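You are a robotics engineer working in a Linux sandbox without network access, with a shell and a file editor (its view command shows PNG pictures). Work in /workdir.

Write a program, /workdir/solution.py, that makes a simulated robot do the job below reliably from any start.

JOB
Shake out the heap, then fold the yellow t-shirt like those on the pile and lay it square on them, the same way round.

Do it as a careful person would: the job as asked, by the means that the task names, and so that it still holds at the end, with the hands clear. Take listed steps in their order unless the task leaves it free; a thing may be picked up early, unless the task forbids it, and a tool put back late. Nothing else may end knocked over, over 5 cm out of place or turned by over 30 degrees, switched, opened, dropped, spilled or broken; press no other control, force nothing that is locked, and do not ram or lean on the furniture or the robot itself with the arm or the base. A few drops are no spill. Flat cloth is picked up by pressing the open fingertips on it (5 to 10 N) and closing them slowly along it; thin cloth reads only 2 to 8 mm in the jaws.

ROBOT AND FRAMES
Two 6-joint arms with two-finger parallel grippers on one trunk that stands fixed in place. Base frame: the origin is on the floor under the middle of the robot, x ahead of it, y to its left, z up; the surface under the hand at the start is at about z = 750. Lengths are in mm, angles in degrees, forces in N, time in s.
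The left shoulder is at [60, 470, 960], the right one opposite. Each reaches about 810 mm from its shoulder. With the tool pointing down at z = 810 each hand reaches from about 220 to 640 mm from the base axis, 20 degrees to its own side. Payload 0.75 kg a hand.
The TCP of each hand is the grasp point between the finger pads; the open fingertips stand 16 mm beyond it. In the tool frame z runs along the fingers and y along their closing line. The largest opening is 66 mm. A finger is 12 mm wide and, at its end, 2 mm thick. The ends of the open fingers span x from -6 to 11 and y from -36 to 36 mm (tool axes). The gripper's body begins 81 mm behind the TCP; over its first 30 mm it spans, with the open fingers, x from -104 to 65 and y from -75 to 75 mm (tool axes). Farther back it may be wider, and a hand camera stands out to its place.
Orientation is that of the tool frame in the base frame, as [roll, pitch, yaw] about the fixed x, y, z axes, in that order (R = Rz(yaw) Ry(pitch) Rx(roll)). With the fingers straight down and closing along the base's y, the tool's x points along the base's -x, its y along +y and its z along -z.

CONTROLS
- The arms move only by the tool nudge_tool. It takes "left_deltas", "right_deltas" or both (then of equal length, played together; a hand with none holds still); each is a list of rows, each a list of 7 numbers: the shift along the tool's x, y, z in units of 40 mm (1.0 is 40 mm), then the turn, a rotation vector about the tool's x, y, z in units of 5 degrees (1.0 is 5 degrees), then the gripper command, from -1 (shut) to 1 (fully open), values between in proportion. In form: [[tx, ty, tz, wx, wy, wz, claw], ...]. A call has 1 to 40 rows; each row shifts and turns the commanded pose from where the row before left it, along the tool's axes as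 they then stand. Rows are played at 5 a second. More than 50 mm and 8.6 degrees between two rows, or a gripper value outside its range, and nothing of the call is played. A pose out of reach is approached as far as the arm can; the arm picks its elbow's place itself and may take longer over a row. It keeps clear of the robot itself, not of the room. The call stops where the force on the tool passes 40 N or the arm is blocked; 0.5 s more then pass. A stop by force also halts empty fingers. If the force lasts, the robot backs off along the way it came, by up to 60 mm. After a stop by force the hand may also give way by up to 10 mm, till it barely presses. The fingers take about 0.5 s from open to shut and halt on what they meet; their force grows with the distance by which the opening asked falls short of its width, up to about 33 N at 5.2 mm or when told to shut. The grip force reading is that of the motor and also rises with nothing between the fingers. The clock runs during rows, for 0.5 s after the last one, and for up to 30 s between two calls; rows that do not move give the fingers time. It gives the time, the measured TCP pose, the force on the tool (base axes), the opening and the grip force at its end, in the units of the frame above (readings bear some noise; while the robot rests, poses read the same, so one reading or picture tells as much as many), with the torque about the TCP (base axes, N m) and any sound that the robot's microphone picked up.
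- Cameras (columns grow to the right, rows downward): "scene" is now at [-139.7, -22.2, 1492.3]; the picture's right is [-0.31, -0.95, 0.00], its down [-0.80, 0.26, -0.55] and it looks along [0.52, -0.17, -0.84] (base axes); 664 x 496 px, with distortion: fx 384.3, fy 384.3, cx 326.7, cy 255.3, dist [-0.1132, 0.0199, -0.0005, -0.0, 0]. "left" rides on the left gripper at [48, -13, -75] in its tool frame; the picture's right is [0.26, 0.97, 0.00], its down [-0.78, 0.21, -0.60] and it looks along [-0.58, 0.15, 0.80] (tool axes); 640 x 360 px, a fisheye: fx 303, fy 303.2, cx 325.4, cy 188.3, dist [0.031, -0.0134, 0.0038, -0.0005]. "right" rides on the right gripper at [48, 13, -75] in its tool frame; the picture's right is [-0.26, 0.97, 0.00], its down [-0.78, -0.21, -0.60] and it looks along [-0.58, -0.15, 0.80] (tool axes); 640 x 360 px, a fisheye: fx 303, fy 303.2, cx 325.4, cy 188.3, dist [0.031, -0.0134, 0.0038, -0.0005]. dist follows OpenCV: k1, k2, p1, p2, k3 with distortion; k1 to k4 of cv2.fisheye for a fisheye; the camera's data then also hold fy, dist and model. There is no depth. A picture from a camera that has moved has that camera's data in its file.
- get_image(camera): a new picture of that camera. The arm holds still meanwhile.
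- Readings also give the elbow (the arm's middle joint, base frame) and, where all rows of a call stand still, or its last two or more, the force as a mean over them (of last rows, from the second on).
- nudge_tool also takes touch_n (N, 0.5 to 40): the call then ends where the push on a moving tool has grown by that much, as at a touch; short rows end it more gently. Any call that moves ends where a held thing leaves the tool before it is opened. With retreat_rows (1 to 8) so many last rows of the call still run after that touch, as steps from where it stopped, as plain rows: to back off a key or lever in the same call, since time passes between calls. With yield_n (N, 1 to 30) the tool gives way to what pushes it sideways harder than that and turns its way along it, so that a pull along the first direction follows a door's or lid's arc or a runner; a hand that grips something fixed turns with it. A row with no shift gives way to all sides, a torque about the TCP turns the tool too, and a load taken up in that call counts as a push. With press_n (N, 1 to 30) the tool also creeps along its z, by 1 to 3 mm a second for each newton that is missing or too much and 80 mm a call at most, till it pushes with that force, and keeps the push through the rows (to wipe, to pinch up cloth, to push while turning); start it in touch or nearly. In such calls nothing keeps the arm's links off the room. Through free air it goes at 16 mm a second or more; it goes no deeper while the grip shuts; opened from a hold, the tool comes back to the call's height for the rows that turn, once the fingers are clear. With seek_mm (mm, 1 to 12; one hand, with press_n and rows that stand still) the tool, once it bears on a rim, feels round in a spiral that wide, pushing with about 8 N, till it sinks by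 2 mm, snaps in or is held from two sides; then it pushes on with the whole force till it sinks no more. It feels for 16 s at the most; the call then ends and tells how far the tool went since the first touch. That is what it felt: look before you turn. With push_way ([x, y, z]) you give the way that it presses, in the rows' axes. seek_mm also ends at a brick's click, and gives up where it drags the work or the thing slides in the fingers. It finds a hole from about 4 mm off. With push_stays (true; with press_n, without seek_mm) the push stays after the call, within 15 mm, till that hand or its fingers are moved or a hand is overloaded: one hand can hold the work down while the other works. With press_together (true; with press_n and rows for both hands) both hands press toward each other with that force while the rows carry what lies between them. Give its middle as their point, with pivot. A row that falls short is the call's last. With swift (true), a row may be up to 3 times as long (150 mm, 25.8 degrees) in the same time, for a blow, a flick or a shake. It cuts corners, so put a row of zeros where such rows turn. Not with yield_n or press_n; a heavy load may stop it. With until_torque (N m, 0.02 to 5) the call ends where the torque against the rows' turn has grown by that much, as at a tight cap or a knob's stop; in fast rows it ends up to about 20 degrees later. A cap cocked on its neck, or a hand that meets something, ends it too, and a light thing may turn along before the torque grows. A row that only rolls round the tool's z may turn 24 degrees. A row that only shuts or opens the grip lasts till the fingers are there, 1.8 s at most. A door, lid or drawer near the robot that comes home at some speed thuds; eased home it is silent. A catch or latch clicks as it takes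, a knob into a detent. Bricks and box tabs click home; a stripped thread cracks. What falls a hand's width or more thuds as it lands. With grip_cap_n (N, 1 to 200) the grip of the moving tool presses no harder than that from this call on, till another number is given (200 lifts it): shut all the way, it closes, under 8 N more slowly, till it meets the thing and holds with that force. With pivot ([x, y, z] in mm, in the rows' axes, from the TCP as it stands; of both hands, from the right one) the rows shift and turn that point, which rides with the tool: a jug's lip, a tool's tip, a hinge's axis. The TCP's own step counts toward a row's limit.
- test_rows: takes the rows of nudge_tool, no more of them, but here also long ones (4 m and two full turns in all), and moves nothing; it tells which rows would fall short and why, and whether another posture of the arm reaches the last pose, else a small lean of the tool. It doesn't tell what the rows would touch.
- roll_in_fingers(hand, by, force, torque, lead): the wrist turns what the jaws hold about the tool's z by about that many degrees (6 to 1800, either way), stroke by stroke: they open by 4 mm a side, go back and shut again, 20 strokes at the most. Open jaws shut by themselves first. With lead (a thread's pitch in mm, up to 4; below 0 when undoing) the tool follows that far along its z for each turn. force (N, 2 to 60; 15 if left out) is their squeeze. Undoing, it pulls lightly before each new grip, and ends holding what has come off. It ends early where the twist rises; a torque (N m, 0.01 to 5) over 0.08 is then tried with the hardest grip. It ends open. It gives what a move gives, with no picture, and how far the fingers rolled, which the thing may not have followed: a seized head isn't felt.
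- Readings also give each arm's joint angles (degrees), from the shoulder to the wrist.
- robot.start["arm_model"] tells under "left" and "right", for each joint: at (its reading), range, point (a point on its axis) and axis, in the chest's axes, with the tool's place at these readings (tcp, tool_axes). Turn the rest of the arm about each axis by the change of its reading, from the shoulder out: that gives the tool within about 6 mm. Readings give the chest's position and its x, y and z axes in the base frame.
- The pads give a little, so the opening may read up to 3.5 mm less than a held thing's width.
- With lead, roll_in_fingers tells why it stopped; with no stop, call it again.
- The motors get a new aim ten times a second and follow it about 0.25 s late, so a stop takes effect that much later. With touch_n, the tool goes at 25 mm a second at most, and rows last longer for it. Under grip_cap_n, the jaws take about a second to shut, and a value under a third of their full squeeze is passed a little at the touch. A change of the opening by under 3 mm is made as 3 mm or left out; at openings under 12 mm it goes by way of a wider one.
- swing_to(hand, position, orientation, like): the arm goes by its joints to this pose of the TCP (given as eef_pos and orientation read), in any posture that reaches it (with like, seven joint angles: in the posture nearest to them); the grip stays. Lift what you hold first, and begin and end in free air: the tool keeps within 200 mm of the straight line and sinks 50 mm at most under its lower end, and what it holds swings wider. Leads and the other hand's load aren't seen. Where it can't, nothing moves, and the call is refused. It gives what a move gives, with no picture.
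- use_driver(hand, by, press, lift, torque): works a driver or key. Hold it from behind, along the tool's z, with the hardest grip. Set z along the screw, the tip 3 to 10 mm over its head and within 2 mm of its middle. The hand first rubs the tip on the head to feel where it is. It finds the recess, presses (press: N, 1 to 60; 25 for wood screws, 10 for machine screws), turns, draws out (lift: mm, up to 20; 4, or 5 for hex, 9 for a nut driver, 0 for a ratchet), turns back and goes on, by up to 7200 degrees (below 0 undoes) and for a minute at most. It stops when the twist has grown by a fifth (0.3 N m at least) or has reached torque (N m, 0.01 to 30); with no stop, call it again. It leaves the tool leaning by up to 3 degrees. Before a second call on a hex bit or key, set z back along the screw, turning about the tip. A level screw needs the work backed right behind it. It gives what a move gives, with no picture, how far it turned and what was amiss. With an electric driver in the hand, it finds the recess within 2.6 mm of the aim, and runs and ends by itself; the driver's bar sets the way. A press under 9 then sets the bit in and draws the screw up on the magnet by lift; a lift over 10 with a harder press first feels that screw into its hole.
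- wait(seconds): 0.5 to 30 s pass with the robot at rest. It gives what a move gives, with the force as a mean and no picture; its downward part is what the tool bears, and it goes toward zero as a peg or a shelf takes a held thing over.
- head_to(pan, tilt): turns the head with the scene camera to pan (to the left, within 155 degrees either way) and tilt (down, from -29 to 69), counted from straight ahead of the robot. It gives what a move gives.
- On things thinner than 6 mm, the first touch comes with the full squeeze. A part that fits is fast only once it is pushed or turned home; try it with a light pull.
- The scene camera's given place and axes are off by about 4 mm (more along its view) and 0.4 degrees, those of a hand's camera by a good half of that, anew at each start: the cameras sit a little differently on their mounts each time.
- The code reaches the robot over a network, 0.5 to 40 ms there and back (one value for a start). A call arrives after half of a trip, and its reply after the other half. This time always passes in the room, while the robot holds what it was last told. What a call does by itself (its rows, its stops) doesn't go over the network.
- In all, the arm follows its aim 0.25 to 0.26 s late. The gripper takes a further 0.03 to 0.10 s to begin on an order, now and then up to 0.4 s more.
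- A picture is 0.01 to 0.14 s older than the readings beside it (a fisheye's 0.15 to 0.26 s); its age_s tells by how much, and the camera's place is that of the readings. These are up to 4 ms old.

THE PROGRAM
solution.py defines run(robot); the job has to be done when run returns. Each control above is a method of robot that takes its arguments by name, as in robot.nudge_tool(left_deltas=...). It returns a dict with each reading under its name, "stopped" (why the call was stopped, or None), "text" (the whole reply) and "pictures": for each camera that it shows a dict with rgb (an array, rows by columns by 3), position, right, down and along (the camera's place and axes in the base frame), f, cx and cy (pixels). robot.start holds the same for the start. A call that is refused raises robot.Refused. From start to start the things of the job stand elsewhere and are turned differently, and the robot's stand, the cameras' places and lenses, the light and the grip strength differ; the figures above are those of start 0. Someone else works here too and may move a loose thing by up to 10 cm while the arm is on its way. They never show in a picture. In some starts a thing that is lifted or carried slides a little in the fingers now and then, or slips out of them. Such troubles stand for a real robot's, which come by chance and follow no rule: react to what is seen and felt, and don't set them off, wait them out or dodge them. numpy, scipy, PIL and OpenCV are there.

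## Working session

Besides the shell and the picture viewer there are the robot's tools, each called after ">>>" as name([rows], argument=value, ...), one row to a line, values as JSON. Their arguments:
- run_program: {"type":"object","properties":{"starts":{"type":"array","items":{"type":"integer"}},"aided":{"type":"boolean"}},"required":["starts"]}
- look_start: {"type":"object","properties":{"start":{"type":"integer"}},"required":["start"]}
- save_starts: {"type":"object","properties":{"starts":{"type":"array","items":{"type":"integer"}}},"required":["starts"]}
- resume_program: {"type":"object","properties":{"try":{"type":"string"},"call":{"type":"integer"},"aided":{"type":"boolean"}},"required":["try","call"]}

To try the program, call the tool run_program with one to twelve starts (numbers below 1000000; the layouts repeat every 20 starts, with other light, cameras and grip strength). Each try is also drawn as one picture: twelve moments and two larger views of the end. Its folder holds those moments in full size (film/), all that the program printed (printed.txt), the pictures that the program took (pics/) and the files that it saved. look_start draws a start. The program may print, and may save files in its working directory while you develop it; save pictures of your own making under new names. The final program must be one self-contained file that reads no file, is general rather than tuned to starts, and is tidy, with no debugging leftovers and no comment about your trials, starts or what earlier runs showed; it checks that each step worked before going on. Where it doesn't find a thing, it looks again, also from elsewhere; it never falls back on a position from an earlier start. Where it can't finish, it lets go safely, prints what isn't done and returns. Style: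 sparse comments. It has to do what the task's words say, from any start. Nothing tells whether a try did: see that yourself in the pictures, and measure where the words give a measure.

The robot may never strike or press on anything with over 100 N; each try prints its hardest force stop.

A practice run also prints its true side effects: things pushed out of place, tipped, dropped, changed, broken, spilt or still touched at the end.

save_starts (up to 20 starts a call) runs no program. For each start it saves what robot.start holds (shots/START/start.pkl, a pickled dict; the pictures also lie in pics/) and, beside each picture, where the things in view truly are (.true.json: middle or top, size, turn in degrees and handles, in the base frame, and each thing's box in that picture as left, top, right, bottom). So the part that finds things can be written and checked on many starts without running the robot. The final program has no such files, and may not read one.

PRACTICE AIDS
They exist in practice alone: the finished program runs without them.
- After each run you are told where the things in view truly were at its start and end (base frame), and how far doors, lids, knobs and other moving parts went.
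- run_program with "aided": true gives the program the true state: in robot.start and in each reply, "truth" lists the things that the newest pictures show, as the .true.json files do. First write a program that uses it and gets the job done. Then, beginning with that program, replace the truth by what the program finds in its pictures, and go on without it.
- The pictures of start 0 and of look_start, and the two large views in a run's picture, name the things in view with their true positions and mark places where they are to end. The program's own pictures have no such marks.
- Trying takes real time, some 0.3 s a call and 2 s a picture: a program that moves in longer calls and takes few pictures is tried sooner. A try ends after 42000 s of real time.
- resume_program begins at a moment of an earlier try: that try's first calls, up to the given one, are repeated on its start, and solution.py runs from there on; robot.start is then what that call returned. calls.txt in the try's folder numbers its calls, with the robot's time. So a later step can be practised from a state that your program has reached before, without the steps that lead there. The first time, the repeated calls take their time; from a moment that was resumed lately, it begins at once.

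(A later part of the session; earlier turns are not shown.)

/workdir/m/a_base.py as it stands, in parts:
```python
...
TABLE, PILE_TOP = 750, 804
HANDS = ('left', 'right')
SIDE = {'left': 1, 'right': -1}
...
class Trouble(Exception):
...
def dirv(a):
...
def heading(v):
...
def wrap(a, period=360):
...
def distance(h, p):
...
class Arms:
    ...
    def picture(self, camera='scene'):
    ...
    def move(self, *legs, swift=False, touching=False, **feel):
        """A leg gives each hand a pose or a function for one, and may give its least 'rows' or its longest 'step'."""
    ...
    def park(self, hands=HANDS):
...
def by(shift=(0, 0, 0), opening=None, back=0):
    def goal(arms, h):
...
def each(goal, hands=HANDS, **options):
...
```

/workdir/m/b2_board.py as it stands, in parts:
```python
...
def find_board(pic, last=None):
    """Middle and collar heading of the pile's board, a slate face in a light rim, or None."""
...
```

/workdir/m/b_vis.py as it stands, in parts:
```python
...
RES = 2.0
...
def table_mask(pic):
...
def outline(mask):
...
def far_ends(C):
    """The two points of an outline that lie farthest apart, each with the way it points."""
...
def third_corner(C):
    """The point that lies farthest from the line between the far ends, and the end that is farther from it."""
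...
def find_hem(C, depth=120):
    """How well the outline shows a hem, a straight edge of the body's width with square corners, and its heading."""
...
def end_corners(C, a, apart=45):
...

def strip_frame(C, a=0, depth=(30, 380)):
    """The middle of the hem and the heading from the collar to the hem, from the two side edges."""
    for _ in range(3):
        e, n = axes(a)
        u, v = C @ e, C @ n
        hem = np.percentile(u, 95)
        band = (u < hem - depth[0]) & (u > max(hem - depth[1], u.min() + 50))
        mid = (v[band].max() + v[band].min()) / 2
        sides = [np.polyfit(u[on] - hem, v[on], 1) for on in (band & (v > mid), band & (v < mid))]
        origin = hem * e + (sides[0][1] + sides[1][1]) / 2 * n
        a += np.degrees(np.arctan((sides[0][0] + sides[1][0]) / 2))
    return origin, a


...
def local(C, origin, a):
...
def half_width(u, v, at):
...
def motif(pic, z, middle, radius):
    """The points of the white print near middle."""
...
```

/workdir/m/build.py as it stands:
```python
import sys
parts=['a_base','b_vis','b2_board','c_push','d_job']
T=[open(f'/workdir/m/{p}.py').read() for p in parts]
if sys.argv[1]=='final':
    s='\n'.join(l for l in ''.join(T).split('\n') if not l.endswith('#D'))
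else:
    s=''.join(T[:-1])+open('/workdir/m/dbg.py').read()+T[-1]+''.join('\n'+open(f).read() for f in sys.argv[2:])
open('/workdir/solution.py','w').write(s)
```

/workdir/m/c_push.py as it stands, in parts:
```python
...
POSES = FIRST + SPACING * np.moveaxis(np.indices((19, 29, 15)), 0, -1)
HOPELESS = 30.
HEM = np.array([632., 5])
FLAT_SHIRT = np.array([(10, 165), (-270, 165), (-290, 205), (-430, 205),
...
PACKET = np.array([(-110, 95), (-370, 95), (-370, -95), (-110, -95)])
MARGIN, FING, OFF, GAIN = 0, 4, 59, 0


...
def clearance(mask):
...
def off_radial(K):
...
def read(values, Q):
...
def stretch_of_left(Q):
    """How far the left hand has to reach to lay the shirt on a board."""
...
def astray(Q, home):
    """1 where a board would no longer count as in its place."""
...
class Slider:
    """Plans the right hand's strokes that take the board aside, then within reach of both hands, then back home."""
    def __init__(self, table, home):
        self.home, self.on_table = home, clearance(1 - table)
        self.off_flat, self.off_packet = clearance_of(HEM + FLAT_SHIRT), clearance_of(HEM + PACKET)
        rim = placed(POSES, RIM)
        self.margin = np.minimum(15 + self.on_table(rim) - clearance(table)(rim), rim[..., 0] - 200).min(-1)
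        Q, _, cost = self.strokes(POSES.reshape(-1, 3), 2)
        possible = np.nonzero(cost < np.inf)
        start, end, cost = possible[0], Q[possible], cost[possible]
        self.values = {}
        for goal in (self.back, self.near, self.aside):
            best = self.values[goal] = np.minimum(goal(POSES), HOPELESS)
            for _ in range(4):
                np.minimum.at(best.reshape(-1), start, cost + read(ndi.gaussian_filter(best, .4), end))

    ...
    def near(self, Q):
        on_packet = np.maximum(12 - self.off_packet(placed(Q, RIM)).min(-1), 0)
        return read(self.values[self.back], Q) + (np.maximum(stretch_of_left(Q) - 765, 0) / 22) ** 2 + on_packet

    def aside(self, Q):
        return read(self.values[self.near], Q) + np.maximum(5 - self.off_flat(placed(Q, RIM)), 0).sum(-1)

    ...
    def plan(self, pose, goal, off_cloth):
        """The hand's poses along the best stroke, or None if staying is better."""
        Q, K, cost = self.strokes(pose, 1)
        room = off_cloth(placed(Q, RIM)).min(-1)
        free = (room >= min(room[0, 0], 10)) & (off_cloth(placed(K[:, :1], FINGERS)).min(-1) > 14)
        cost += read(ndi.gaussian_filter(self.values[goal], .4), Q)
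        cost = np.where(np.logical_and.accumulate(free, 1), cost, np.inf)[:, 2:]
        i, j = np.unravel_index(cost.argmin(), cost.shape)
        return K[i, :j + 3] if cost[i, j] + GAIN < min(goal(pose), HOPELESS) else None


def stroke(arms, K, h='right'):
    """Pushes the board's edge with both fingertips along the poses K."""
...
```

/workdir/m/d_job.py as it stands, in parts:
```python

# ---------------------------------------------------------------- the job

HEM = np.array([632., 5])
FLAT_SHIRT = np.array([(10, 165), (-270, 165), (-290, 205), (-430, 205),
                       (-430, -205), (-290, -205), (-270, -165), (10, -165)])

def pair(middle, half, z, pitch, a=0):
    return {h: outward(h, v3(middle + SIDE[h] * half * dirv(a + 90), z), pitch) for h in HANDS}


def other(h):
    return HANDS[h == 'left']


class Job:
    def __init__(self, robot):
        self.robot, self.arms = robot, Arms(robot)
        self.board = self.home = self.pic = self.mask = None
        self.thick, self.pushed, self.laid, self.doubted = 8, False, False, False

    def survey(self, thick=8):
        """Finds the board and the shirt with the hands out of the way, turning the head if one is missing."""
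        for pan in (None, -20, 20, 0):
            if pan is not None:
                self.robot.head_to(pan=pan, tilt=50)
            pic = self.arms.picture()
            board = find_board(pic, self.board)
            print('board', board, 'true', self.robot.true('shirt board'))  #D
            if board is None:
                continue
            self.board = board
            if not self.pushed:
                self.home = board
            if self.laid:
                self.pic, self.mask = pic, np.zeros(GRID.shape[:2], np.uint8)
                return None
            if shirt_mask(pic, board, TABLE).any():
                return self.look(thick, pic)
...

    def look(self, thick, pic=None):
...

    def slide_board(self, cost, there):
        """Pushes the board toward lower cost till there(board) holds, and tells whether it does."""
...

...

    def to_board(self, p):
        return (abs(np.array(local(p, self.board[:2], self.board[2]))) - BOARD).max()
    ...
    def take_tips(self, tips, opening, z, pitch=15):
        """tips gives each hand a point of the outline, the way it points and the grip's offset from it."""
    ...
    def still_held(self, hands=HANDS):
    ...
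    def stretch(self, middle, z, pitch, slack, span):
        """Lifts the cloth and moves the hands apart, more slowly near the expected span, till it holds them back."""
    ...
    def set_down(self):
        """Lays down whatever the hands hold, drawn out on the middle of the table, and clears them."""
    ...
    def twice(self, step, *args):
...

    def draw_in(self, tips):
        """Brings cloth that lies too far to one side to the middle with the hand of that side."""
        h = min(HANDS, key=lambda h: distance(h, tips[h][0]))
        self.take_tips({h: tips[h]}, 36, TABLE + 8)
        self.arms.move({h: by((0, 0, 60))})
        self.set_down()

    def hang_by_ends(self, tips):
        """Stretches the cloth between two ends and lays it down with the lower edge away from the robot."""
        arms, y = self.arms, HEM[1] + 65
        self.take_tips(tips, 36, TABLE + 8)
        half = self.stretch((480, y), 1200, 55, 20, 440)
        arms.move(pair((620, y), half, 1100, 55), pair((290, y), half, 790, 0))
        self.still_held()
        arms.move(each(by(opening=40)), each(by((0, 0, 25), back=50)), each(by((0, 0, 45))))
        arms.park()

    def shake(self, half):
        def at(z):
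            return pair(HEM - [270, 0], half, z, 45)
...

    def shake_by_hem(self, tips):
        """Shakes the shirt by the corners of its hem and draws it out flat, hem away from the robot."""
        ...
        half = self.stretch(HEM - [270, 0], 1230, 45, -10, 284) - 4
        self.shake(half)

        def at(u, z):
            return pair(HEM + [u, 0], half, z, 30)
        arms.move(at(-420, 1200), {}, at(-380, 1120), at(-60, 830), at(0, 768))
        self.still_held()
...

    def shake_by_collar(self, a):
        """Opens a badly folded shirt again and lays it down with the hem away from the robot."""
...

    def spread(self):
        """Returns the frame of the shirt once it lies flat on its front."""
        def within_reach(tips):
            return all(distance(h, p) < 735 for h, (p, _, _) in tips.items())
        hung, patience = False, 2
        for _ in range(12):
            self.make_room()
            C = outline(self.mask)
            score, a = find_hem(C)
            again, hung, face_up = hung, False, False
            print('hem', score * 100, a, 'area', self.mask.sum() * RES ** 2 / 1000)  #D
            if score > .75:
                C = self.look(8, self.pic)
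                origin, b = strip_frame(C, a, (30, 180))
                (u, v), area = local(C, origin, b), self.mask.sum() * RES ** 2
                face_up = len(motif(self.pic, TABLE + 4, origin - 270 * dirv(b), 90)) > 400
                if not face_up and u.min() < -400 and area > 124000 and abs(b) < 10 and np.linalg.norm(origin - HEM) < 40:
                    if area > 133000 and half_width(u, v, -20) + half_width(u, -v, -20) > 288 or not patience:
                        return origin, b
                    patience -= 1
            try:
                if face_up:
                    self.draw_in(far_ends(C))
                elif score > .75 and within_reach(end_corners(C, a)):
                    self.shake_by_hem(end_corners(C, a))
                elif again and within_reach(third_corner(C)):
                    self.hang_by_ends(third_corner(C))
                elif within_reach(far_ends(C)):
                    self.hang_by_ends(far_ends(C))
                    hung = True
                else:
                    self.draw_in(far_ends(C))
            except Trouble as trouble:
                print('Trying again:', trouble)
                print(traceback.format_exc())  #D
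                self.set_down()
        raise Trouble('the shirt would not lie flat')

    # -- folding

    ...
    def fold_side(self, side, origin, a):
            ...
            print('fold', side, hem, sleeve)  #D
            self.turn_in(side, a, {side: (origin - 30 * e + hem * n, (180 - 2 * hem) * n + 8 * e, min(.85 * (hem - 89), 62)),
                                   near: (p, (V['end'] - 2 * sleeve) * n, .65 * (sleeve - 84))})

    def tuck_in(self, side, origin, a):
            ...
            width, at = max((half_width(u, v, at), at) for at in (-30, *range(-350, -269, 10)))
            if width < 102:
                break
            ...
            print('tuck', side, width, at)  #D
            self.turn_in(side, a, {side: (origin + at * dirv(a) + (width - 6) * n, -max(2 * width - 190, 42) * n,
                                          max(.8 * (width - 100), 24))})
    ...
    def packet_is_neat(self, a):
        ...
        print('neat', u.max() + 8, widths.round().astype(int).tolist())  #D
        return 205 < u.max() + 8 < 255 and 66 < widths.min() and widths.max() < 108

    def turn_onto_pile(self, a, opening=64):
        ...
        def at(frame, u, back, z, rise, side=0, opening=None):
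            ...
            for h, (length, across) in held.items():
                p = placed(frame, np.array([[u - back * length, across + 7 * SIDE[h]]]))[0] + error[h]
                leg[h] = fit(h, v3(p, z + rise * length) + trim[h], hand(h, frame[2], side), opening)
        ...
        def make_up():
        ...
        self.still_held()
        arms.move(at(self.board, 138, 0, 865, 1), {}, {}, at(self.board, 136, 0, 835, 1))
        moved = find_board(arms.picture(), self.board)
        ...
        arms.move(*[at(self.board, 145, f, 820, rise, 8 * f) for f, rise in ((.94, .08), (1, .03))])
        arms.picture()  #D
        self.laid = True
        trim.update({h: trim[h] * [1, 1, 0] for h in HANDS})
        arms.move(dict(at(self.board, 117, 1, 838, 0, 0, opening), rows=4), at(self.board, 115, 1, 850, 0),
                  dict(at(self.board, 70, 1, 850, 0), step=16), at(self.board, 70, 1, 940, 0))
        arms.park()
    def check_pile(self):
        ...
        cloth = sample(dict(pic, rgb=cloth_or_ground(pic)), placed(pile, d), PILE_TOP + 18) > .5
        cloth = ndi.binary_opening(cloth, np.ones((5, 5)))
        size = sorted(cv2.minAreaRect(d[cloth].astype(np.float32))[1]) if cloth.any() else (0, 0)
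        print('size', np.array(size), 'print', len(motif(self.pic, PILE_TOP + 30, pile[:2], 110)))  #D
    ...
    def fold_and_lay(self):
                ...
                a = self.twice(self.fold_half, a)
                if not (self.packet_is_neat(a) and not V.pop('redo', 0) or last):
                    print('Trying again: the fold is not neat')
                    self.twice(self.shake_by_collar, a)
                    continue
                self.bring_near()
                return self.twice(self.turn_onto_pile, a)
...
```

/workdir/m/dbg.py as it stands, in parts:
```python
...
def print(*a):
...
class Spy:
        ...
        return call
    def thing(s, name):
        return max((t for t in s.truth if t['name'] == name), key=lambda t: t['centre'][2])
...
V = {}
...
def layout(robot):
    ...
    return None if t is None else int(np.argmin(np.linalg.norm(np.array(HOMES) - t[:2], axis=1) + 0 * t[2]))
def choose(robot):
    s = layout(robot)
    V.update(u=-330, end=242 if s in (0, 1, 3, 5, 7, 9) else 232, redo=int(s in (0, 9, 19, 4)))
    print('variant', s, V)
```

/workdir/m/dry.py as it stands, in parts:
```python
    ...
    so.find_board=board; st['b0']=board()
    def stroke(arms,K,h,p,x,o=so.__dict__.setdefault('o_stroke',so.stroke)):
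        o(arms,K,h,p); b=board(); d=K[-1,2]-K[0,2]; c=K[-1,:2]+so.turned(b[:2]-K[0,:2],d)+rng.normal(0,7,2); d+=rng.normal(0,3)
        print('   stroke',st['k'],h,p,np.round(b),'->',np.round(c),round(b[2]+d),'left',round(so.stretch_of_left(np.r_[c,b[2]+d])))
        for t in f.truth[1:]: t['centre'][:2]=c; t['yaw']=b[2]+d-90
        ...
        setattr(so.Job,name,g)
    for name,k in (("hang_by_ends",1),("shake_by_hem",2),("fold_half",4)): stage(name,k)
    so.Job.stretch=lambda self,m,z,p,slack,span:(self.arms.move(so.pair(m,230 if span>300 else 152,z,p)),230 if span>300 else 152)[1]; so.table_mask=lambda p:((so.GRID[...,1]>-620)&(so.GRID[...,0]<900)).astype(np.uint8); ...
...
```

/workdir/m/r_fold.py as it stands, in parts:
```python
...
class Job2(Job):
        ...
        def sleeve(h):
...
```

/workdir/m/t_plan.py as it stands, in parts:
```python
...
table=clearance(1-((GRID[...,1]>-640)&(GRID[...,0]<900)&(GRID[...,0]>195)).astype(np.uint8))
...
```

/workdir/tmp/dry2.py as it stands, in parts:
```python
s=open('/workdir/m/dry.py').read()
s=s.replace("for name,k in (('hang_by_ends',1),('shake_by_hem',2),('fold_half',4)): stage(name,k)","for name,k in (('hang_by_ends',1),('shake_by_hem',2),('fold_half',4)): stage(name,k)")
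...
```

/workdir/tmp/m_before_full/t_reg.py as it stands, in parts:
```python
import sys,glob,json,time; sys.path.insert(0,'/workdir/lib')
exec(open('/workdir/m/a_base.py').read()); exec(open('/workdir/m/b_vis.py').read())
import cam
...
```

```bash
cd /workdir; python3 - <<'EOF'
p='m/c_push.py'; s=open(p).read()
s=s.replace("MARGIN, FING, OFF, GAIN = 0, 4, 59, 0\n","").replace("MARGIN)","0)").replace("> FING","> 4").replace("> OFF","> 59").replace(" + GAIN","")
open(p,'w').write(s)

p='m/d_job.py'; s=open(p).read()
def rep(a,b,cnt=1):
    global s
    assert s.count(a)>=1,a
    s=s.replace(a,b)
def between(a,b,new):
    global s
    i=s.index(a); j=s.index(b,i); s=s[:i]+new+s[j:]
between("HEM = np.array","def pair(","\n")
rep("# ---------------------------------------------------------------- the job\n\n\ndef","# ---------------------------------------------------------------- the job\n\ndef")
rep("self.board = self.home = self.pic = self.mask = None","self.board = self.slider = self.pic = self.mask = None")
rep('''            self.board = board
            if not self.pushed:
                self.home = board
''','''            self.board = board
            if not self.slider or not self.pushed and astray(board, self.slider.home) > .3:
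                self.slider = Slider(table_mask(pic), board)
''')
between("    def slide_board(","    def to_board(",'''    def slide_board(self, goal):
        """Pushes the board stroke by stroke as long as that serves the slider's goal."""
        for _ in range(7):
            self.survey(24)
            plans = (self.slider.plan(self.board, goal, clearance(ndi.minimum_filter(self.mask, size))) for size in (1, 19))
            K = next((K for K in plans if K is not None), None)
            if K is None:
                return
            print('goal', goal.__name__, self.slider.home, 'plan', K[0].round(), K[-1].round(), 'off', off_radial(K[0]))  #D
            self.pushed = True
            stroke(self.arms, K)
        self.survey(24)

    def bring_near(self):
        self.slide_board(Slider.near)
        if stretch_of_left(self.board) > 815:
            raise Trouble('the pile could not be brought within reach of both hands')

    def push_back(self):
        if self.pushed:
            self.slide_board(Slider.back)
            if astray(self.board, self.slider.home) > .9:
                raise Trouble('the pile is not back in its place')

''')
between("    def draw_in(","    def shake(",'''    def draw_in(self, tips):
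        """Picks the cloth up with the nearer hand alone and draws it out across the middle of the table."""
        h = min(HANDS, key=lambda h: distance(h, tips[h][0]))
        p, way, offset = tips[h]
        self.take_tips({h: (p, way, 2 * offset)}, 40, TABLE + 8)
        self.arms.move({h: by((0, 0, 60))})
        self.set_down()

    def hang(self, tips, slack=20, span=440):
        """Stretches the cloth between two points and lays it down with the lower edge away from the robot."""
        arms, y = self.arms, HEM[1] + 65
        self.take_tips(tips, 36, TABLE + 8)
        half = self.stretch((480, y), 1200, 55, slack, span)
        arms.move(pair((620, y), half, 1100, 55), pair((290, y), half, 790, 0))
        self.still_held()
        arms.move(each(by(opening=40)), each(by((0, 0, 25), back=50)), each(by((0, 0, 45))))
        arms.park()

''')
between("    def shake(","    def shake_by_hem(","")
rep('''        self.shake(half)

        def at(u, z):
            return pair(HEM + [u, 0], half, z, 30)
        arms.move(at(-420, 1200)''','''
        def at(u, z, pitch=30):
            return pair(HEM + [u, 0], half, z, pitch)
        arms.move(*[leg for z in (1300, 1190, 1300, 1190) for leg in (at(-270, z, 45), {})], at(-270, 1240, 45), swift=True)
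        arms.move(at(-420, 1200)''')
between("    def shake_by_collar(","    # -- folding",'''    def spread(self):
        """Works on the shirt till it lies flat on its front, hem away from the robot, and returns its frame."""
        last, shaken, failed = None, 0, 0
        for _ in range(14):
            self.slide_board(Slider.aside)
            C = outline(self.mask)
            score, a = find_hem(C)
            print('hem', score * 100, a, 'area', self.mask.sum() * RES ** 2 / 1000)  #D
            options = {'ends': (self.hang, far_ends(C)), 'alone': (self.draw_in, far_ends(C))}
            if score > .75:
                C = self.look(8, self.pic)
                origin, a = strip_frame(C, a, (30, 180))
                face_up = len(motif(self.pic, TABLE + 4, origin - 270 * dirv(a), 90)) > 400
                face_up = face_up != self.robot.lie(last)  #D
                if not face_up and lies_flat(C, origin, a, shaken):
                    return origin, a
                corners = hem_corners(C, a, face_up)
                if corners:
                    options = {'hem': (self.shake_by_hem, corners), **options}
                if face_up and not corners:
                    options = {'side': (self.hang, side_points(C, origin, a), -10, 230), **options}
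                elif last == 'hem' and local(C, origin, a)[0].min() < -380:
                    options = {'sleeves': (self.hang, sleeve_tips(C, origin, a)), **options}
            elif last == 'ends':
                options = {'third': (self.hang, third_corner(C)), **options}
            names = [name for name, (_, tips, *_) in options.items() if name == 'alone' or within_reach(tips)]
            last = names[failed % len(names)]
            print('choice', last, names)  #D
            try:
                options[last][0](*options[last][1:])
                shaken, failed = shaken + (last == 'hem'), 0
            except Trouble as trouble:
                print('Trying again:', trouble)
                print(traceback.format_exc())  #D
                last, failed = None, failed + ('not where' not in str(trouble))
                self.set_down()
        raise Trouble('the shirt would not lie flat')

''')
rep('''def other(h):
    return HANDS[h == 'left']
''','''def other(h):
    return HANDS[h == 'left']


def within_reach(tips):
    return all(distance(h, p) < 735 for h, (p, _, _) in tips.items())


def lies_flat(C, origin, a, shaken):
    """Whether an outline is that of a spread shirt in its place; asks less once it has been shaken again."""
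    (u, v), area = local(C, origin, a), cv2.contourArea(C.astype(np.float32))
    hem = half_width(u, v, -20) + half_width(u, -v, -20)
    print('flat', area / 1000, hem, u.min(), origin, a)  #D
    smooth = area > 131000 and hem > 288 or shaken > 1 and area > 122000
    return smooth and u.min() < -400 and abs(a) < 10 and np.linalg.norm(origin - HEM) < 40
''')
rep("V['u']","-330"); rep("origin + -330 * e","origin - 330 * e"); rep("V['end']","242")
rep("(180 - 2 * hem)","(194 - 2 * hem)")
rep("if width < 102:","if width < 106:")
rep("-max(2 * width - 190, 42) * n,","-max(2 * width - 190, 42 if at == -30 else width - 44) * n,")
rep("return 205 < u.max() + 8 < 255 and 66 < widths.min() and widths.max() < 108","return 195 < u.max() + 8 < 262 and 60 < widths.min() and widths.max() < 125")
rep('''                if not (self.packet_is_neat(a) and not V.pop('redo', 0) or last):
                    print('Trying again: the fold is not neat')
                    self.twice(self.shake_by_collar, a)
                    continue
''','''                if not (self.packet_is_neat(a) or last):
                    print('Trying again: the fold is not neat')
                    self.twice(lambda: self.draw_in(end_corners(self.look(8), a + 180, 20)))
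                    continue
''')
between("        arms.move(at(self.board, 138, 0, 865, 1)","        arms.picture()  #D",'''        arms.move(at(self.board + [0, 50, 0], 138, 0, 860, 1), dict(at(self.board, 138, 0, 855, 1), step=12),
                  at(self.board, 138, 0, 835, 1))
        moved = find_board(arms.picture(), self.board)
        print('at hang', moved, self.board)  #D
        if moved is not None and astray(moved, self.board) > .5:
            self.board = moved
            arms.move(at(self.board, 138, 0, 835, 1))
        make_up()
        arms.move(at(self.board, 138, 0, 818, 1), {}, {})
        arms.picture()  #D
        arms.picture()  #D
        arms.move(at(self.board, 138, 0, 808, 1), at(self.board, 144, .18, 810, .88, 1), at(self.board, 149, .32, 814, .78, 2))
        arms.picture()  #D
        make_up()
        arms.move(*[at(self.board, 155, f, 820, rise, 8 * f) for f, rise in ((.5, .66), (.78, .33))])
        make_up()
        arms.move(*[at(self.board, 155, f, 820, rise, 8 * f) for f, rise in ((.94, .08), (1, .03))])
''')
rep("at(self.board, 117, 1, 838","at(self.board, 127, 1, 838"); rep("at(self.board, 115, 1, 850","at(self.board, 125, 1, 850"); rep("at(self.board, 70, 1,","at(self.board, 80, 1,")
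rep("across + 7 * SIDE[h]]","across + 7 * SIDE[h] + 6 * (frame is self.board)]")
rep('''        cloth = ndi.binary_opening(cloth, np.ones((5, 5)))
''','''        labels = ndi.label(ndi.binary_opening(ndi.binary_fill_holes(cloth), np.ones((7, 7))))[0]
        cloth = labels == max(labels[len(d) // 2, len(d) // 2], 1)
''')
open(p,'w').write(s)

p='m/c_push.py'; s=open(p).read()
rep('''        for goal in (self.back, self.near, self.aside):
            best = self.values[goal] = np.minimum(goal(POSES), HOPELESS)''','''        for goal in (Slider.back, Slider.near, Slider.aside):
            best = self.values[goal] = np.minimum(goal(self, POSES), HOPELESS)''')
rep("self.values[self.back]","self.values[Slider.back]"); rep("self.values[self.near]","self.values[Slider.near]"); rep("min(goal(pose), HOPELESS)","min(goal(self, pose), HOPELESS)")
open(p,'w').write(s)
p='m/t_plan.py'; s=open(p).read()
rep("S.aside","Slider.aside"); rep("S.near","Slider.near"); rep("S.back","Slider.back")
open(p,'w').write(s)

p='m/b_vis.py'; s=open(p).read()
rep('''def strip_frame(''','''def hem_corners(C, a, face_up):
    """The hem's corners, each for the hand that will lay the shirt on its front, or None if the arms would cross."""
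    corners = end_corners(C, a)
    left, right = corners.values()
    if (wrap(heading(left[1]) - a) < 0) == face_up:
        return corners
    if abs(wrap(a, 180)) > 62:
        return {'left': right, 'right': left}
    return None if face_up else corners


def side_points(C, origin, a):
    """The hem's right corner and a point of the same side below the sleeve."""
    u, v = local(C, origin, a)
    side = C[(v < 0) & (abs(u + 235) < 10)].mean(0)
    return {'left': (side, dirv(a - 90), 13 * dirv(a + 90)), 'right': end_corners(C, a)['right']}


def sleeve_tips(C, origin, a):
    upper = C[local(C, origin, a)[0] < -250]
    ways = {h: dirv(a + SIDE[h] * 120) for h in HANDS}
    return {h: (upper[(upper @ way).argmax()], way, -12 * way) for h, way in ways.items()}


def strip_frame(''')
open(p,'w').write(s)

p='m/dbg.py'; s=open(p).read()
between("def choose(robot):","    print('variant'","""def choose(robot):
    s = layout(robot)
    V.update(lie=s in LIE)
""")
rep("V = {}","V = {}; LIE = ()")
rep("    def thing(s, name):","""    def lie(s, last):
        if not V.get('lie'): return False
        if last == 'hem': V['n'] = V.get('n', 0) + 1
        if V.get('n') == 2: V['lie'] = False
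        return V.get('n') == 1
    def thing(s, name):""")
open(p,'w').write(s)
p='m/dry.py'; s=open(p).read()
rep("def stroke(arms,K,h,p,x,o=","def stroke(arms,K,o="); rep("o(arms,K,h,p);","o(arms,K);"); rep("st['k'],h,p,","st['k'],"); rep('"hang_by_ends"','"hang"')
open(p,'w').write(s)
EOF
python3 m/build.py dev; python3 m/dry.py 1 2 6 | grep -v platform; grep -n "flat\|choice" tmp/last.txt
```

```text
    ['fold_half:1107', 'g:31', 'twice:941'] {'hands': (-38, 2)}
    ['fold_half:1108', 'g:31', 'twice:941'] {'hands': (-38, 1)}
   stroke 4 [ 457. -375.   25.] -> [ 391. -300.] 30 left 772
   stroke 4 [ 391. -300.   30.] -> [ 439. -361.] 32 left 847
1 time 204 cpu 3 ['Not done: the shirt does not lie square on the pile', 'run', 'check_pile']
   stroke 0 [ 427. -331.  -31.] -> [ 377. -412.] -5 left 944
    ['fold_half:1107', 'g:31', 'twice:941'] {'hands': (-41, 2)}
   stroke 4 [ 377. -412.   -5.] -> [ 351. -296.] 13 left 782
   stroke 4 [ 351. -296.   13.] -> [ 369. -342.] 20 left 814
   stroke 4 [ 369. -342.   20.] -> [ 382. -445.] -9 left 987
   stroke 4 [ 382. -445.   -9.] -> [ 404. -326.] -10 left 900
2 time 235 cpu 4 ['Not done: the shirt does not lie square on the pile', 'run', 'check_pile']
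   stroke 0 [ 497. -311.  -27.] -> [ 461. -428.] -1 left 991
    ['fold_half:1107', 'g:31', 'twice:941'] {'hands': (-38, 2)}
    ['fold_half:1108', 'g:31', 'twice:941'] {'hands': (-38, 1)}
   stroke 4 [ 461. -428.   -1.] -> [ 413. -278.] 35 left 762
   stroke 4 [ 413. -278.   35.] -> [ 454. -451.] -10 left 1032
   stroke 4 [ 454. -451.  -10.] -> [ 483. -330.] -16 left 963
6 time 229 cpu 4 ['Not done: the shirt does not lie square on the pile', 'run', 'check_pile']
23:choice ends ['ends', 'alone']
62:flat 98.1 229.4 -318.6 [530.   64.7] -25.3
63:choice hem ['hem', 'ends', 'alone']
105:flat 144.2 314.2 -434.1 [637.4   4.2] 1.0
```

```bash
cd /workdir; sed -i 's/LIE = ()/LIE = (1, 3)/' m/dbg.py; python3 m/build.py dev; python3 m/dry.py 8 | grep -v platform
```

```text
    ['fold_half:1107', 'g:31', 'twice:941'] {'hands': (-42, 2)}
    ['fold_half:1108', 'g:31', 'twice:941'] {'hands': (-42, 0)}
   stroke 4 [ 467. -337.   -3.] -> [ 472. -408.] 13 left 945
   stroke 4 [ 472. -408.   13.] -> [ 429. -275.] 23 left 783
   stroke 4 [ 429. -275.   23.] -> [ 458. -331.] 4 left 896
8 time 215 cpu 3 ['Not done: the shirt does not lie square on the pile', 'run', 'check_pile']
```

>>> run_program(starts=[102,106,118,116,115,108,112,105,101,103,114,100], aided=true)

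```text
start 102: the program ran to its end; ended at 219 s after 168 calls; force stops 0; side effects: none; picture: runs/037_start102/film.png
truly, at the start (base frame, mm): t-shirt middle [489.0, 43.0, 780.0], its own corners (two of the hem, then the upper outer ends) [[464.0, 37.0, 762.0], [485.0, 25.0, 751.0], [540.0, -51.0, 751.0], [473.0, 146.0, 766.0]], the middle of its top edge [543.0, 57.0, 752.0], 22% lying open; folded t-shirt middle [426.0, -332.0, 793.0], turned -120.0 degrees; folded t-shirt middle [426.0, -328.0, 772.0], turned -122.0 degrees; shirt board middle [427.0, -331.0, 756.0], turned -121.0 degrees
truly, at the end (base frame, mm): t-shirt middle [417.0, -349.0, 818.0], its own corners (two of the hem, then the upper outer ends) [[517.0, -294.0, 811.0], [454.0, -440.0, 810.0], [431.0, -392.0, 817.0], [492.0, -331.0, 814.0]], the middle of its top edge [531.0, -408.0, 798.0], 31% lying open; folded t-shirt middle [423.0, -356.0, 793.0], turned -107.0 degrees; folded t-shirt middle [423.0, -356.0, 772.0], turned -108.0 degrees; shirt board middle [423.0, -354.0, 756.0], turned -108.0 degrees

start 106: the program ran to its end; ended at 301 s after 221 calls; force stops 6, the hardest at 45 N; side effects: pile board was pushed out of place; picture: runs/037_start106/film.png
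truly, at the start (base frame, mm): t-shirt middle [400.0, 83.0, 780.0], its own corners (two of the hem, then the upper outer ends) [[378.0, 69.0, 762.0], [402.0, 65.0, 751.0], [479.0, 12.0, 751.0], [351.0, 175.0, 766.0]], the middle of its top edge [445.0, 114.0, 752.0], 22% lying open; folded t-shirt middle [496.0, -312.0, 793.0], turned -116.0 degrees; folded t-shirt middle [496.0, -307.0, 772.0], turned -117.0 degrees; shirt board middle [497.0, -311.0, 756.0], turned -117.0 degrees
truly, at the end (base frame, mm): t-shirt middle [369.0, -314.0, 819.0], its own corners (two of the hem, then the upper outer ends) [[476.0, -239.0, 784.0], [406.0, -387.0, 805.0], [391.0, -365.0, 824.0], [390.0, -292.0, 810.0]], the middle of its top edge [476.0, -378.0, 805.0], 29% lying open; folded t-shirt middle [389.0, -334.0, 793.0], turned -113.0 degrees; folded t-shirt middle [389.0, -330.0, 772.0], turned -114.0 degrees; shirt board middle [389.0, -332.0, 756.0], turned -113.0 degrees

start 118: the program ran to its end; ended at 210 s after 164 calls; force stops 0; side effects: none; picture: runs/037_start118/film.png
truly, at the start (base frame, mm): t-shirt middle [423.0, 74.0, 780.0], its own corners (two of the hem, then the upper outer ends) [[398.0, 69.0, 762.0], [419.0, 57.0, 751.0], [472.0, -20.0, 751.0], [410.0, 177.0, 766.0]], the middle of its top edge [477.0, 87.0, 752.0], 22% lying open; folded t-shirt middle [503.0, -331.0, 793.0], turned -106.0 degrees; folded t-shirt middle [503.0, -332.0, 772.0], turned -107.0 degrees; shirt board middle [503.0, -329.0, 756.0], turned -107.0 degrees
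truly, at the end (base frame, mm): t-shirt middle [496.0, -300.0, 822.0], its own corners (two of the hem, then the upper outer ends) [[558.0, -231.0, 811.0], [545.0, -387.0, 813.0], [532.0, -342.0, 811.0], [549.0, -240.0, 819.0]], the middle of its top edge [613.0, -344.0, 789.0], 25% lying open; folded t-shirt middle [496.0, -307.0, 793.0], turned -98.0 degrees; folded t-shirt middle [497.0, -313.0, 772.0], turned -100.0 degrees; shirt board middle [496.0, -306.0, 756.0], turned -99.0 degrees

start 116: the program ran to its end; ended at 253 s after 192 calls; force stops 0; side effects: none; picture: runs/037_start116/film.png
truly, at the start (base frame, mm): t-shirt middle [374.0, 48.0, 780.0], its own corners (two of the hem, then the upper outer ends) [[351.0, 35.0, 762.0], [375.0, 29.0, 751.0], [449.0, -28.0, 751.0], [330.0, 142.0, 766.0]], the middle of its top edge [421.0, 76.0, 752.0], 22% lying open; folded t-shirt middle [493.0, -349.0, 793.0], turned -104.0 degrees; folded t-shirt middle [494.0, -352.0, 772.0], turned -105.0 degrees; shirt board middle [493.0, -348.0, 756.0], turned -104.0 degrees
truly, at the end (base frame, mm): t-shirt middle [474.0, -361.0, 819.0], its own corners (two of the hem, then the upper outer ends) [[533.0, -303.0, 810.0], [550.0, -418.0, 812.0], [502.0, -372.0, 817.0], [518.0, -281.0, 817.0]], the middle of its top edge [604.0, -352.0, 802.0], 30% lying open; folded t-shirt middle [487.0, -363.0, 793.0], turned -84.0 degrees; folded t-shirt middle [491.0, -358.0, 772.0], turned -85.0 degrees; shirt board middle [487.0, -363.0, 756.0], turned -85.0 degrees

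start 115: the program ran to its end; ended at 179 s after 140 calls; force stops 0; side effects: none; picture: runs/037_start115/film.png
truly, at the start (base frame, mm): t-shirt middle [384.0, 27.0, 780.0], its own corners (two of the hem, then the upper outer ends) [[360.0, 16.0, 762.0], [383.0, 8.0, 751.0], [450.0, -56.0, 751.0], [349.0, 125.0, 766.0]], the middle of its top edge [433.0, 50.0, 752.0], 22% lying open; folded t-shirt middle [485.0, -301.0, 793.0], turned -60.0 degrees; folded t-shirt middle [485.0, -304.0, 772.0], turned -61.0 degrees; shirt board middle [484.0, -300.0, 756.0], turned -60.0 degrees
truly, at the end (base frame, mm): t-shirt middle [484.0, -290.0, 819.0], its own corners (two of the hem, then the upper outer ends) [[481.0, -174.0, 783.0], [591.0, -333.0, 807.0], [559.0, -287.0, 811.0], [460.0, -232.0, 831.0]], the middle of its top edge [586.0, -219.0, 796.0], 28% lying open; folded t-shirt middle [492.0, -298.0, 793.0], turned -60.0 degrees; folded t-shirt middle [492.0, -300.0, 772.0], turned -62.0 degrees; shirt board middle [491.0, -297.0, 756.0], turned -61.0 degrees

start 108: the program ran to its end; ended at 173 s after 145 calls; force stops 0; side effects: none; picture: runs/037_start108/film.png
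truly, at the start (base frame, mm): t-shirt middle [401.0, -93.0, 780.0], its own corners (two of the hem, then the upper outer ends) [[374.0, -93.0, 762.0], [392.0, -110.0, 751.0], [423.0, -196.0, 751.0], [413.0, 10.0, 766.0]], the middle of its top edge [455.0, -95.0, 752.0], 22% lying open; folded t-shirt middle [468.0, -339.0, 793.0], turned -93.0 degrees; folded t-shirt middle [469.0, -340.0, 772.0], turned -94.0 degrees; shirt board middle [467.0, -337.0, 756.0], turned -93.0 degrees
truly, at the end (base frame, mm): t-shirt middle [435.0, -356.0, 821.0], its own corners (two of the hem, then the upper outer ends) [[449.0, -290.0, 805.0], [507.0, -435.0, 808.0], [494.0, -394.0, 805.0], [460.0, -271.0, 806.0]], the middle of its top edge [567.0, -320.0, 798.0], 30% lying open; folded t-shirt middle [450.0, -358.0, 793.0], turned -82.0 degrees; folded t-shirt middle [453.0, -351.0, 772.0], turned -83.0 degrees; shirt board middle [449.0, -356.0, 756.0], turned -83.0 degrees

start 112: the program ran to its end; ended at 172 s after 136 calls; force stops 0; side effects: none; picture: runs/037_start112/film.png
truly, at the start (base frame, mm): t-shirt middle [497.0, 61.0, 780.0], its own corners (two of the hem, then the upper outer ends) [[472.0, 55.0, 762.0], [493.0, 43.0, 751.0], [548.0, -33.0, 751.0], [481.0, 164.0, 766.0]], the middle of its top edge [551.0, 75.0, 752.0], 22% lying open; folded t-shirt middle [419.0, -235.0, 793.0], turned -62.0 degrees; folded t-shirt middle [419.0, -237.0, 772.0], turned -63.0 degrees; shirt board middle [418.0, -234.0, 756.0], turned -63.0 degrees
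truly, at the end (base frame, mm): t-shirt middle [396.0, -239.0, 821.0], its own corners (two of the hem, then the upper outer ends) [[421.0, -209.0, 812.0], [447.0, -296.0, 805.0], [470.0, -228.0, 806.0], [424.0, -173.0, 804.0]], the middle of its top edge [521.0, -185.0, 798.0], 28% lying open; folded t-shirt middle [413.0, -235.0, 793.0], turned -59.0 degrees; folded t-shirt middle [413.0, -237.0, 772.0], turned -60.0 degrees; shirt board middle [412.0, -234.0, 756.0], turned -59.0 degrees

start 105: the program ran to its end; ended at 182 s after 147 calls; force stops 0; side effects: none; picture: runs/037_start105/film.png
truly, at the start (base frame, mm): t-shirt middle [483.0, 81.0, 780.0], its own corners (two of the hem, then the upper outer ends) [[458.0, 71.0, 762.0], [481.0, 63.0, 751.0], [546.0, -4.0, 751.0], [452.0, 180.0, 766.0]], the middle of its top edge [533.0, 103.0, 752.0], 22% lying open; folded t-shirt middle [436.0, -307.0, 793.0], turned -93.0 degrees; folded t-shirt middle [437.0, -309.0, 772.0], turned -94.0 degrees; shirt board middle [435.0, -306.0, 756.0], turned -93.0 degrees
truly, at the end (base frame, mm): t-shirt middle [418.0, -338.0, 821.0], its own corners (two of the hem, then the upper outer ends) [[449.0, -282.0, 808.0], [470.0, -396.0, 813.0], [479.0, -350.0, 811.0], [433.0, -293.0, 824.0]], the middle of its top edge [547.0, -309.0, 794.0], 27% lying open; folded t-shirt middle [429.0, -338.0, 793.0], turned -78.0 degrees; folded t-shirt middle [432.0, -331.0, 772.0], turned -79.0 degrees; shirt board middle [429.0, -337.0, 756.0], turned -78.0 degrees

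start 101: the program ran to its end; ended at 343 s after 283 calls; force stops 0; side effects: none; picture: runs/037_start101/film.png
truly, at the start (base frame, mm): t-shirt middle [488.0, -5.0, 780.0], its own corners (two of the hem, then the upper outer ends) [[462.0, -9.0, 762.0], [482.0, -23.0, 751.0], [527.0, -104.0, 751.0], [484.0, 98.0, 766.0]], the middle of its top edge [542.0, 2.0, 752.0], 22% lying open; folded t-shirt middle [458.0, -376.0, 793.0], turned -65.0 degrees; folded t-shirt middle [459.0, -378.0, 772.0], turned -66.0 degrees; shirt board middle [457.0, -374.0, 756.0], turned -65.0 degrees
truly, at the end (base frame, mm): t-shirt middle [419.0, 52.0, 766.0], its own corners (two of the hem, then the upper outer ends) [[537.0, -101.0, 752.0], [489.0, -28.0, 754.0], [410.0, 306.0, 757.0], [370.0, -7.0, 751.0]], the middle of its top edge [457.0, 96.0, 758.0], 36% lying open; folded t-shirt middle [458.0, -376.0, 793.0], turned -65.0 degrees; folded t-shirt middle [459.0, -378.0, 772.0], turned -66.0 degrees; shirt board middle [457.0, -374.0, 756.0], turned -65.0 degrees

start 103: the program ran to its end; ended at 320 s after 270 calls; force stops 0; side effects: none; picture: runs/037_start103/film.png
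truly, at the start (base frame, mm): t-shirt middle [410.0, -9.0, 780.0], its own corners (two of the hem, then the upper outer ends) [[392.0, -28.0, 762.0], [416.0, -27.0, 751.0], [502.0, -63.0, 751.0], [343.0, 70.0, 766.0]], the middle of its top edge [448.0, 30.0, 752.0], 21% lying open; folded t-shirt middle [419.0, -435.0, 793.0], turned -60.0 degrees; folded t-shirt middle [419.0, -437.0, 772.0], turned -62.0 degrees; shirt board middle [418.0, -434.0, 756.0], turned -61.0 degrees
truly, at the end (base frame, mm): t-shirt middle [367.0, 93.0, 758.0], its own corners (two of the hem, then the upper outer ends) [[552.0, 271.0, 752.0], [506.0, 16.0, 752.0], [294.0, -70.0, 757.0], [308.0, 289.0, 756.0]], the middle of its top edge [304.0, 56.0, 768.0], 69% lying open; folded t-shirt middle [419.0, -435.0, 793.0], turned -60.0 degrees; folded t-shirt middle [419.0, -437.0, 772.0], turned -62.0 degrees; shirt board middle [418.0, -434.0, 756.0], turned -61.0 degrees

start 114: the program ran to its end; ended at 161 s after 131 calls; force stops 0; side effects: none; picture: runs/037_start114/film.png
truly, at the start (base frame, mm): t-shirt middle [444.0, -133.0, 780.0], its own corners (two of the hem, then the upper outer ends) [[420.0, -144.0, 762.0], [443.0, -152.0, 751.0], [511.0, -215.0, 751.0], [408.0, -36.0, 766.0]], the middle of its top edge [493.0, -109.0, 752.0], 22% lying open; folded t-shirt middle [383.0, -439.0, 793.0], turned -80.0 degrees; folded t-shirt middle [386.0, -432.0, 772.0], turned -81.0 degrees; shirt board middle [382.0, -438.0, 756.0], turned -80.0 degrees
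truly, at the end (base frame, mm): t-shirt middle [364.0, -438.0, 817.0], its own corners (two of the hem, then the upper outer ends) [[443.0, -357.0, 811.0], [421.0, -536.0, 811.0], [390.0, -521.0, 817.0], [378.0, -390.0, 821.0]], the middle of its top edge [495.0, -435.0, 804.0], 31% lying open; folded t-shirt middle [378.0, -442.0, 793.0], turned -83.0 degrees; folded t-shirt middle [382.0, -436.0, 772.0], turned -84.0 degrees; shirt board middle [378.0, -441.0, 756.0], turned -84.0 degrees

start 100: the program ran to its end; ended at 167 s after 137 calls; force stops 0; side effects: none; picture: runs/037_start100/film.png
truly, at the start (base frame, mm): t-shirt middle [338.0, -33.0, 780.0], its own corners (two of the hem, then the upper outer ends) [[312.0, -38.0, 762.0], [333.0, -50.0, 751.0], [383.0, -129.0, 751.0], [327.0, 71.0, 766.0]], the middle of its top edge [391.0, -21.0, 752.0], 22% lying open; folded t-shirt middle [400.0, -419.0, 793.0], turned -99.0 degrees; folded t-shirt middle [401.0, -425.0, 772.0], turned -100.0 degrees; shirt board middle [400.0, -417.0, 756.0], turned -99.0 degrees
truly, at the end (base frame, mm): t-shirt middle [373.0, -412.0, 820.0], its own corners (two of the hem, then the upper outer ends) [[443.0, -345.0, 810.0], [386.0, -507.0, 807.0], [405.0, -467.0, 816.0], [419.0, -383.0, 821.0]], the middle of its top edge [505.0, -441.0, 805.0], 29% lying open; folded t-shirt middle [404.0, -422.0, 793.0], turned -98.0 degrees; folded t-shirt middle [405.0, -427.0, 772.0], turned -99.0 degrees; shirt board middle [403.0, -420.0, 756.0], turned -99.0 degrees
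```

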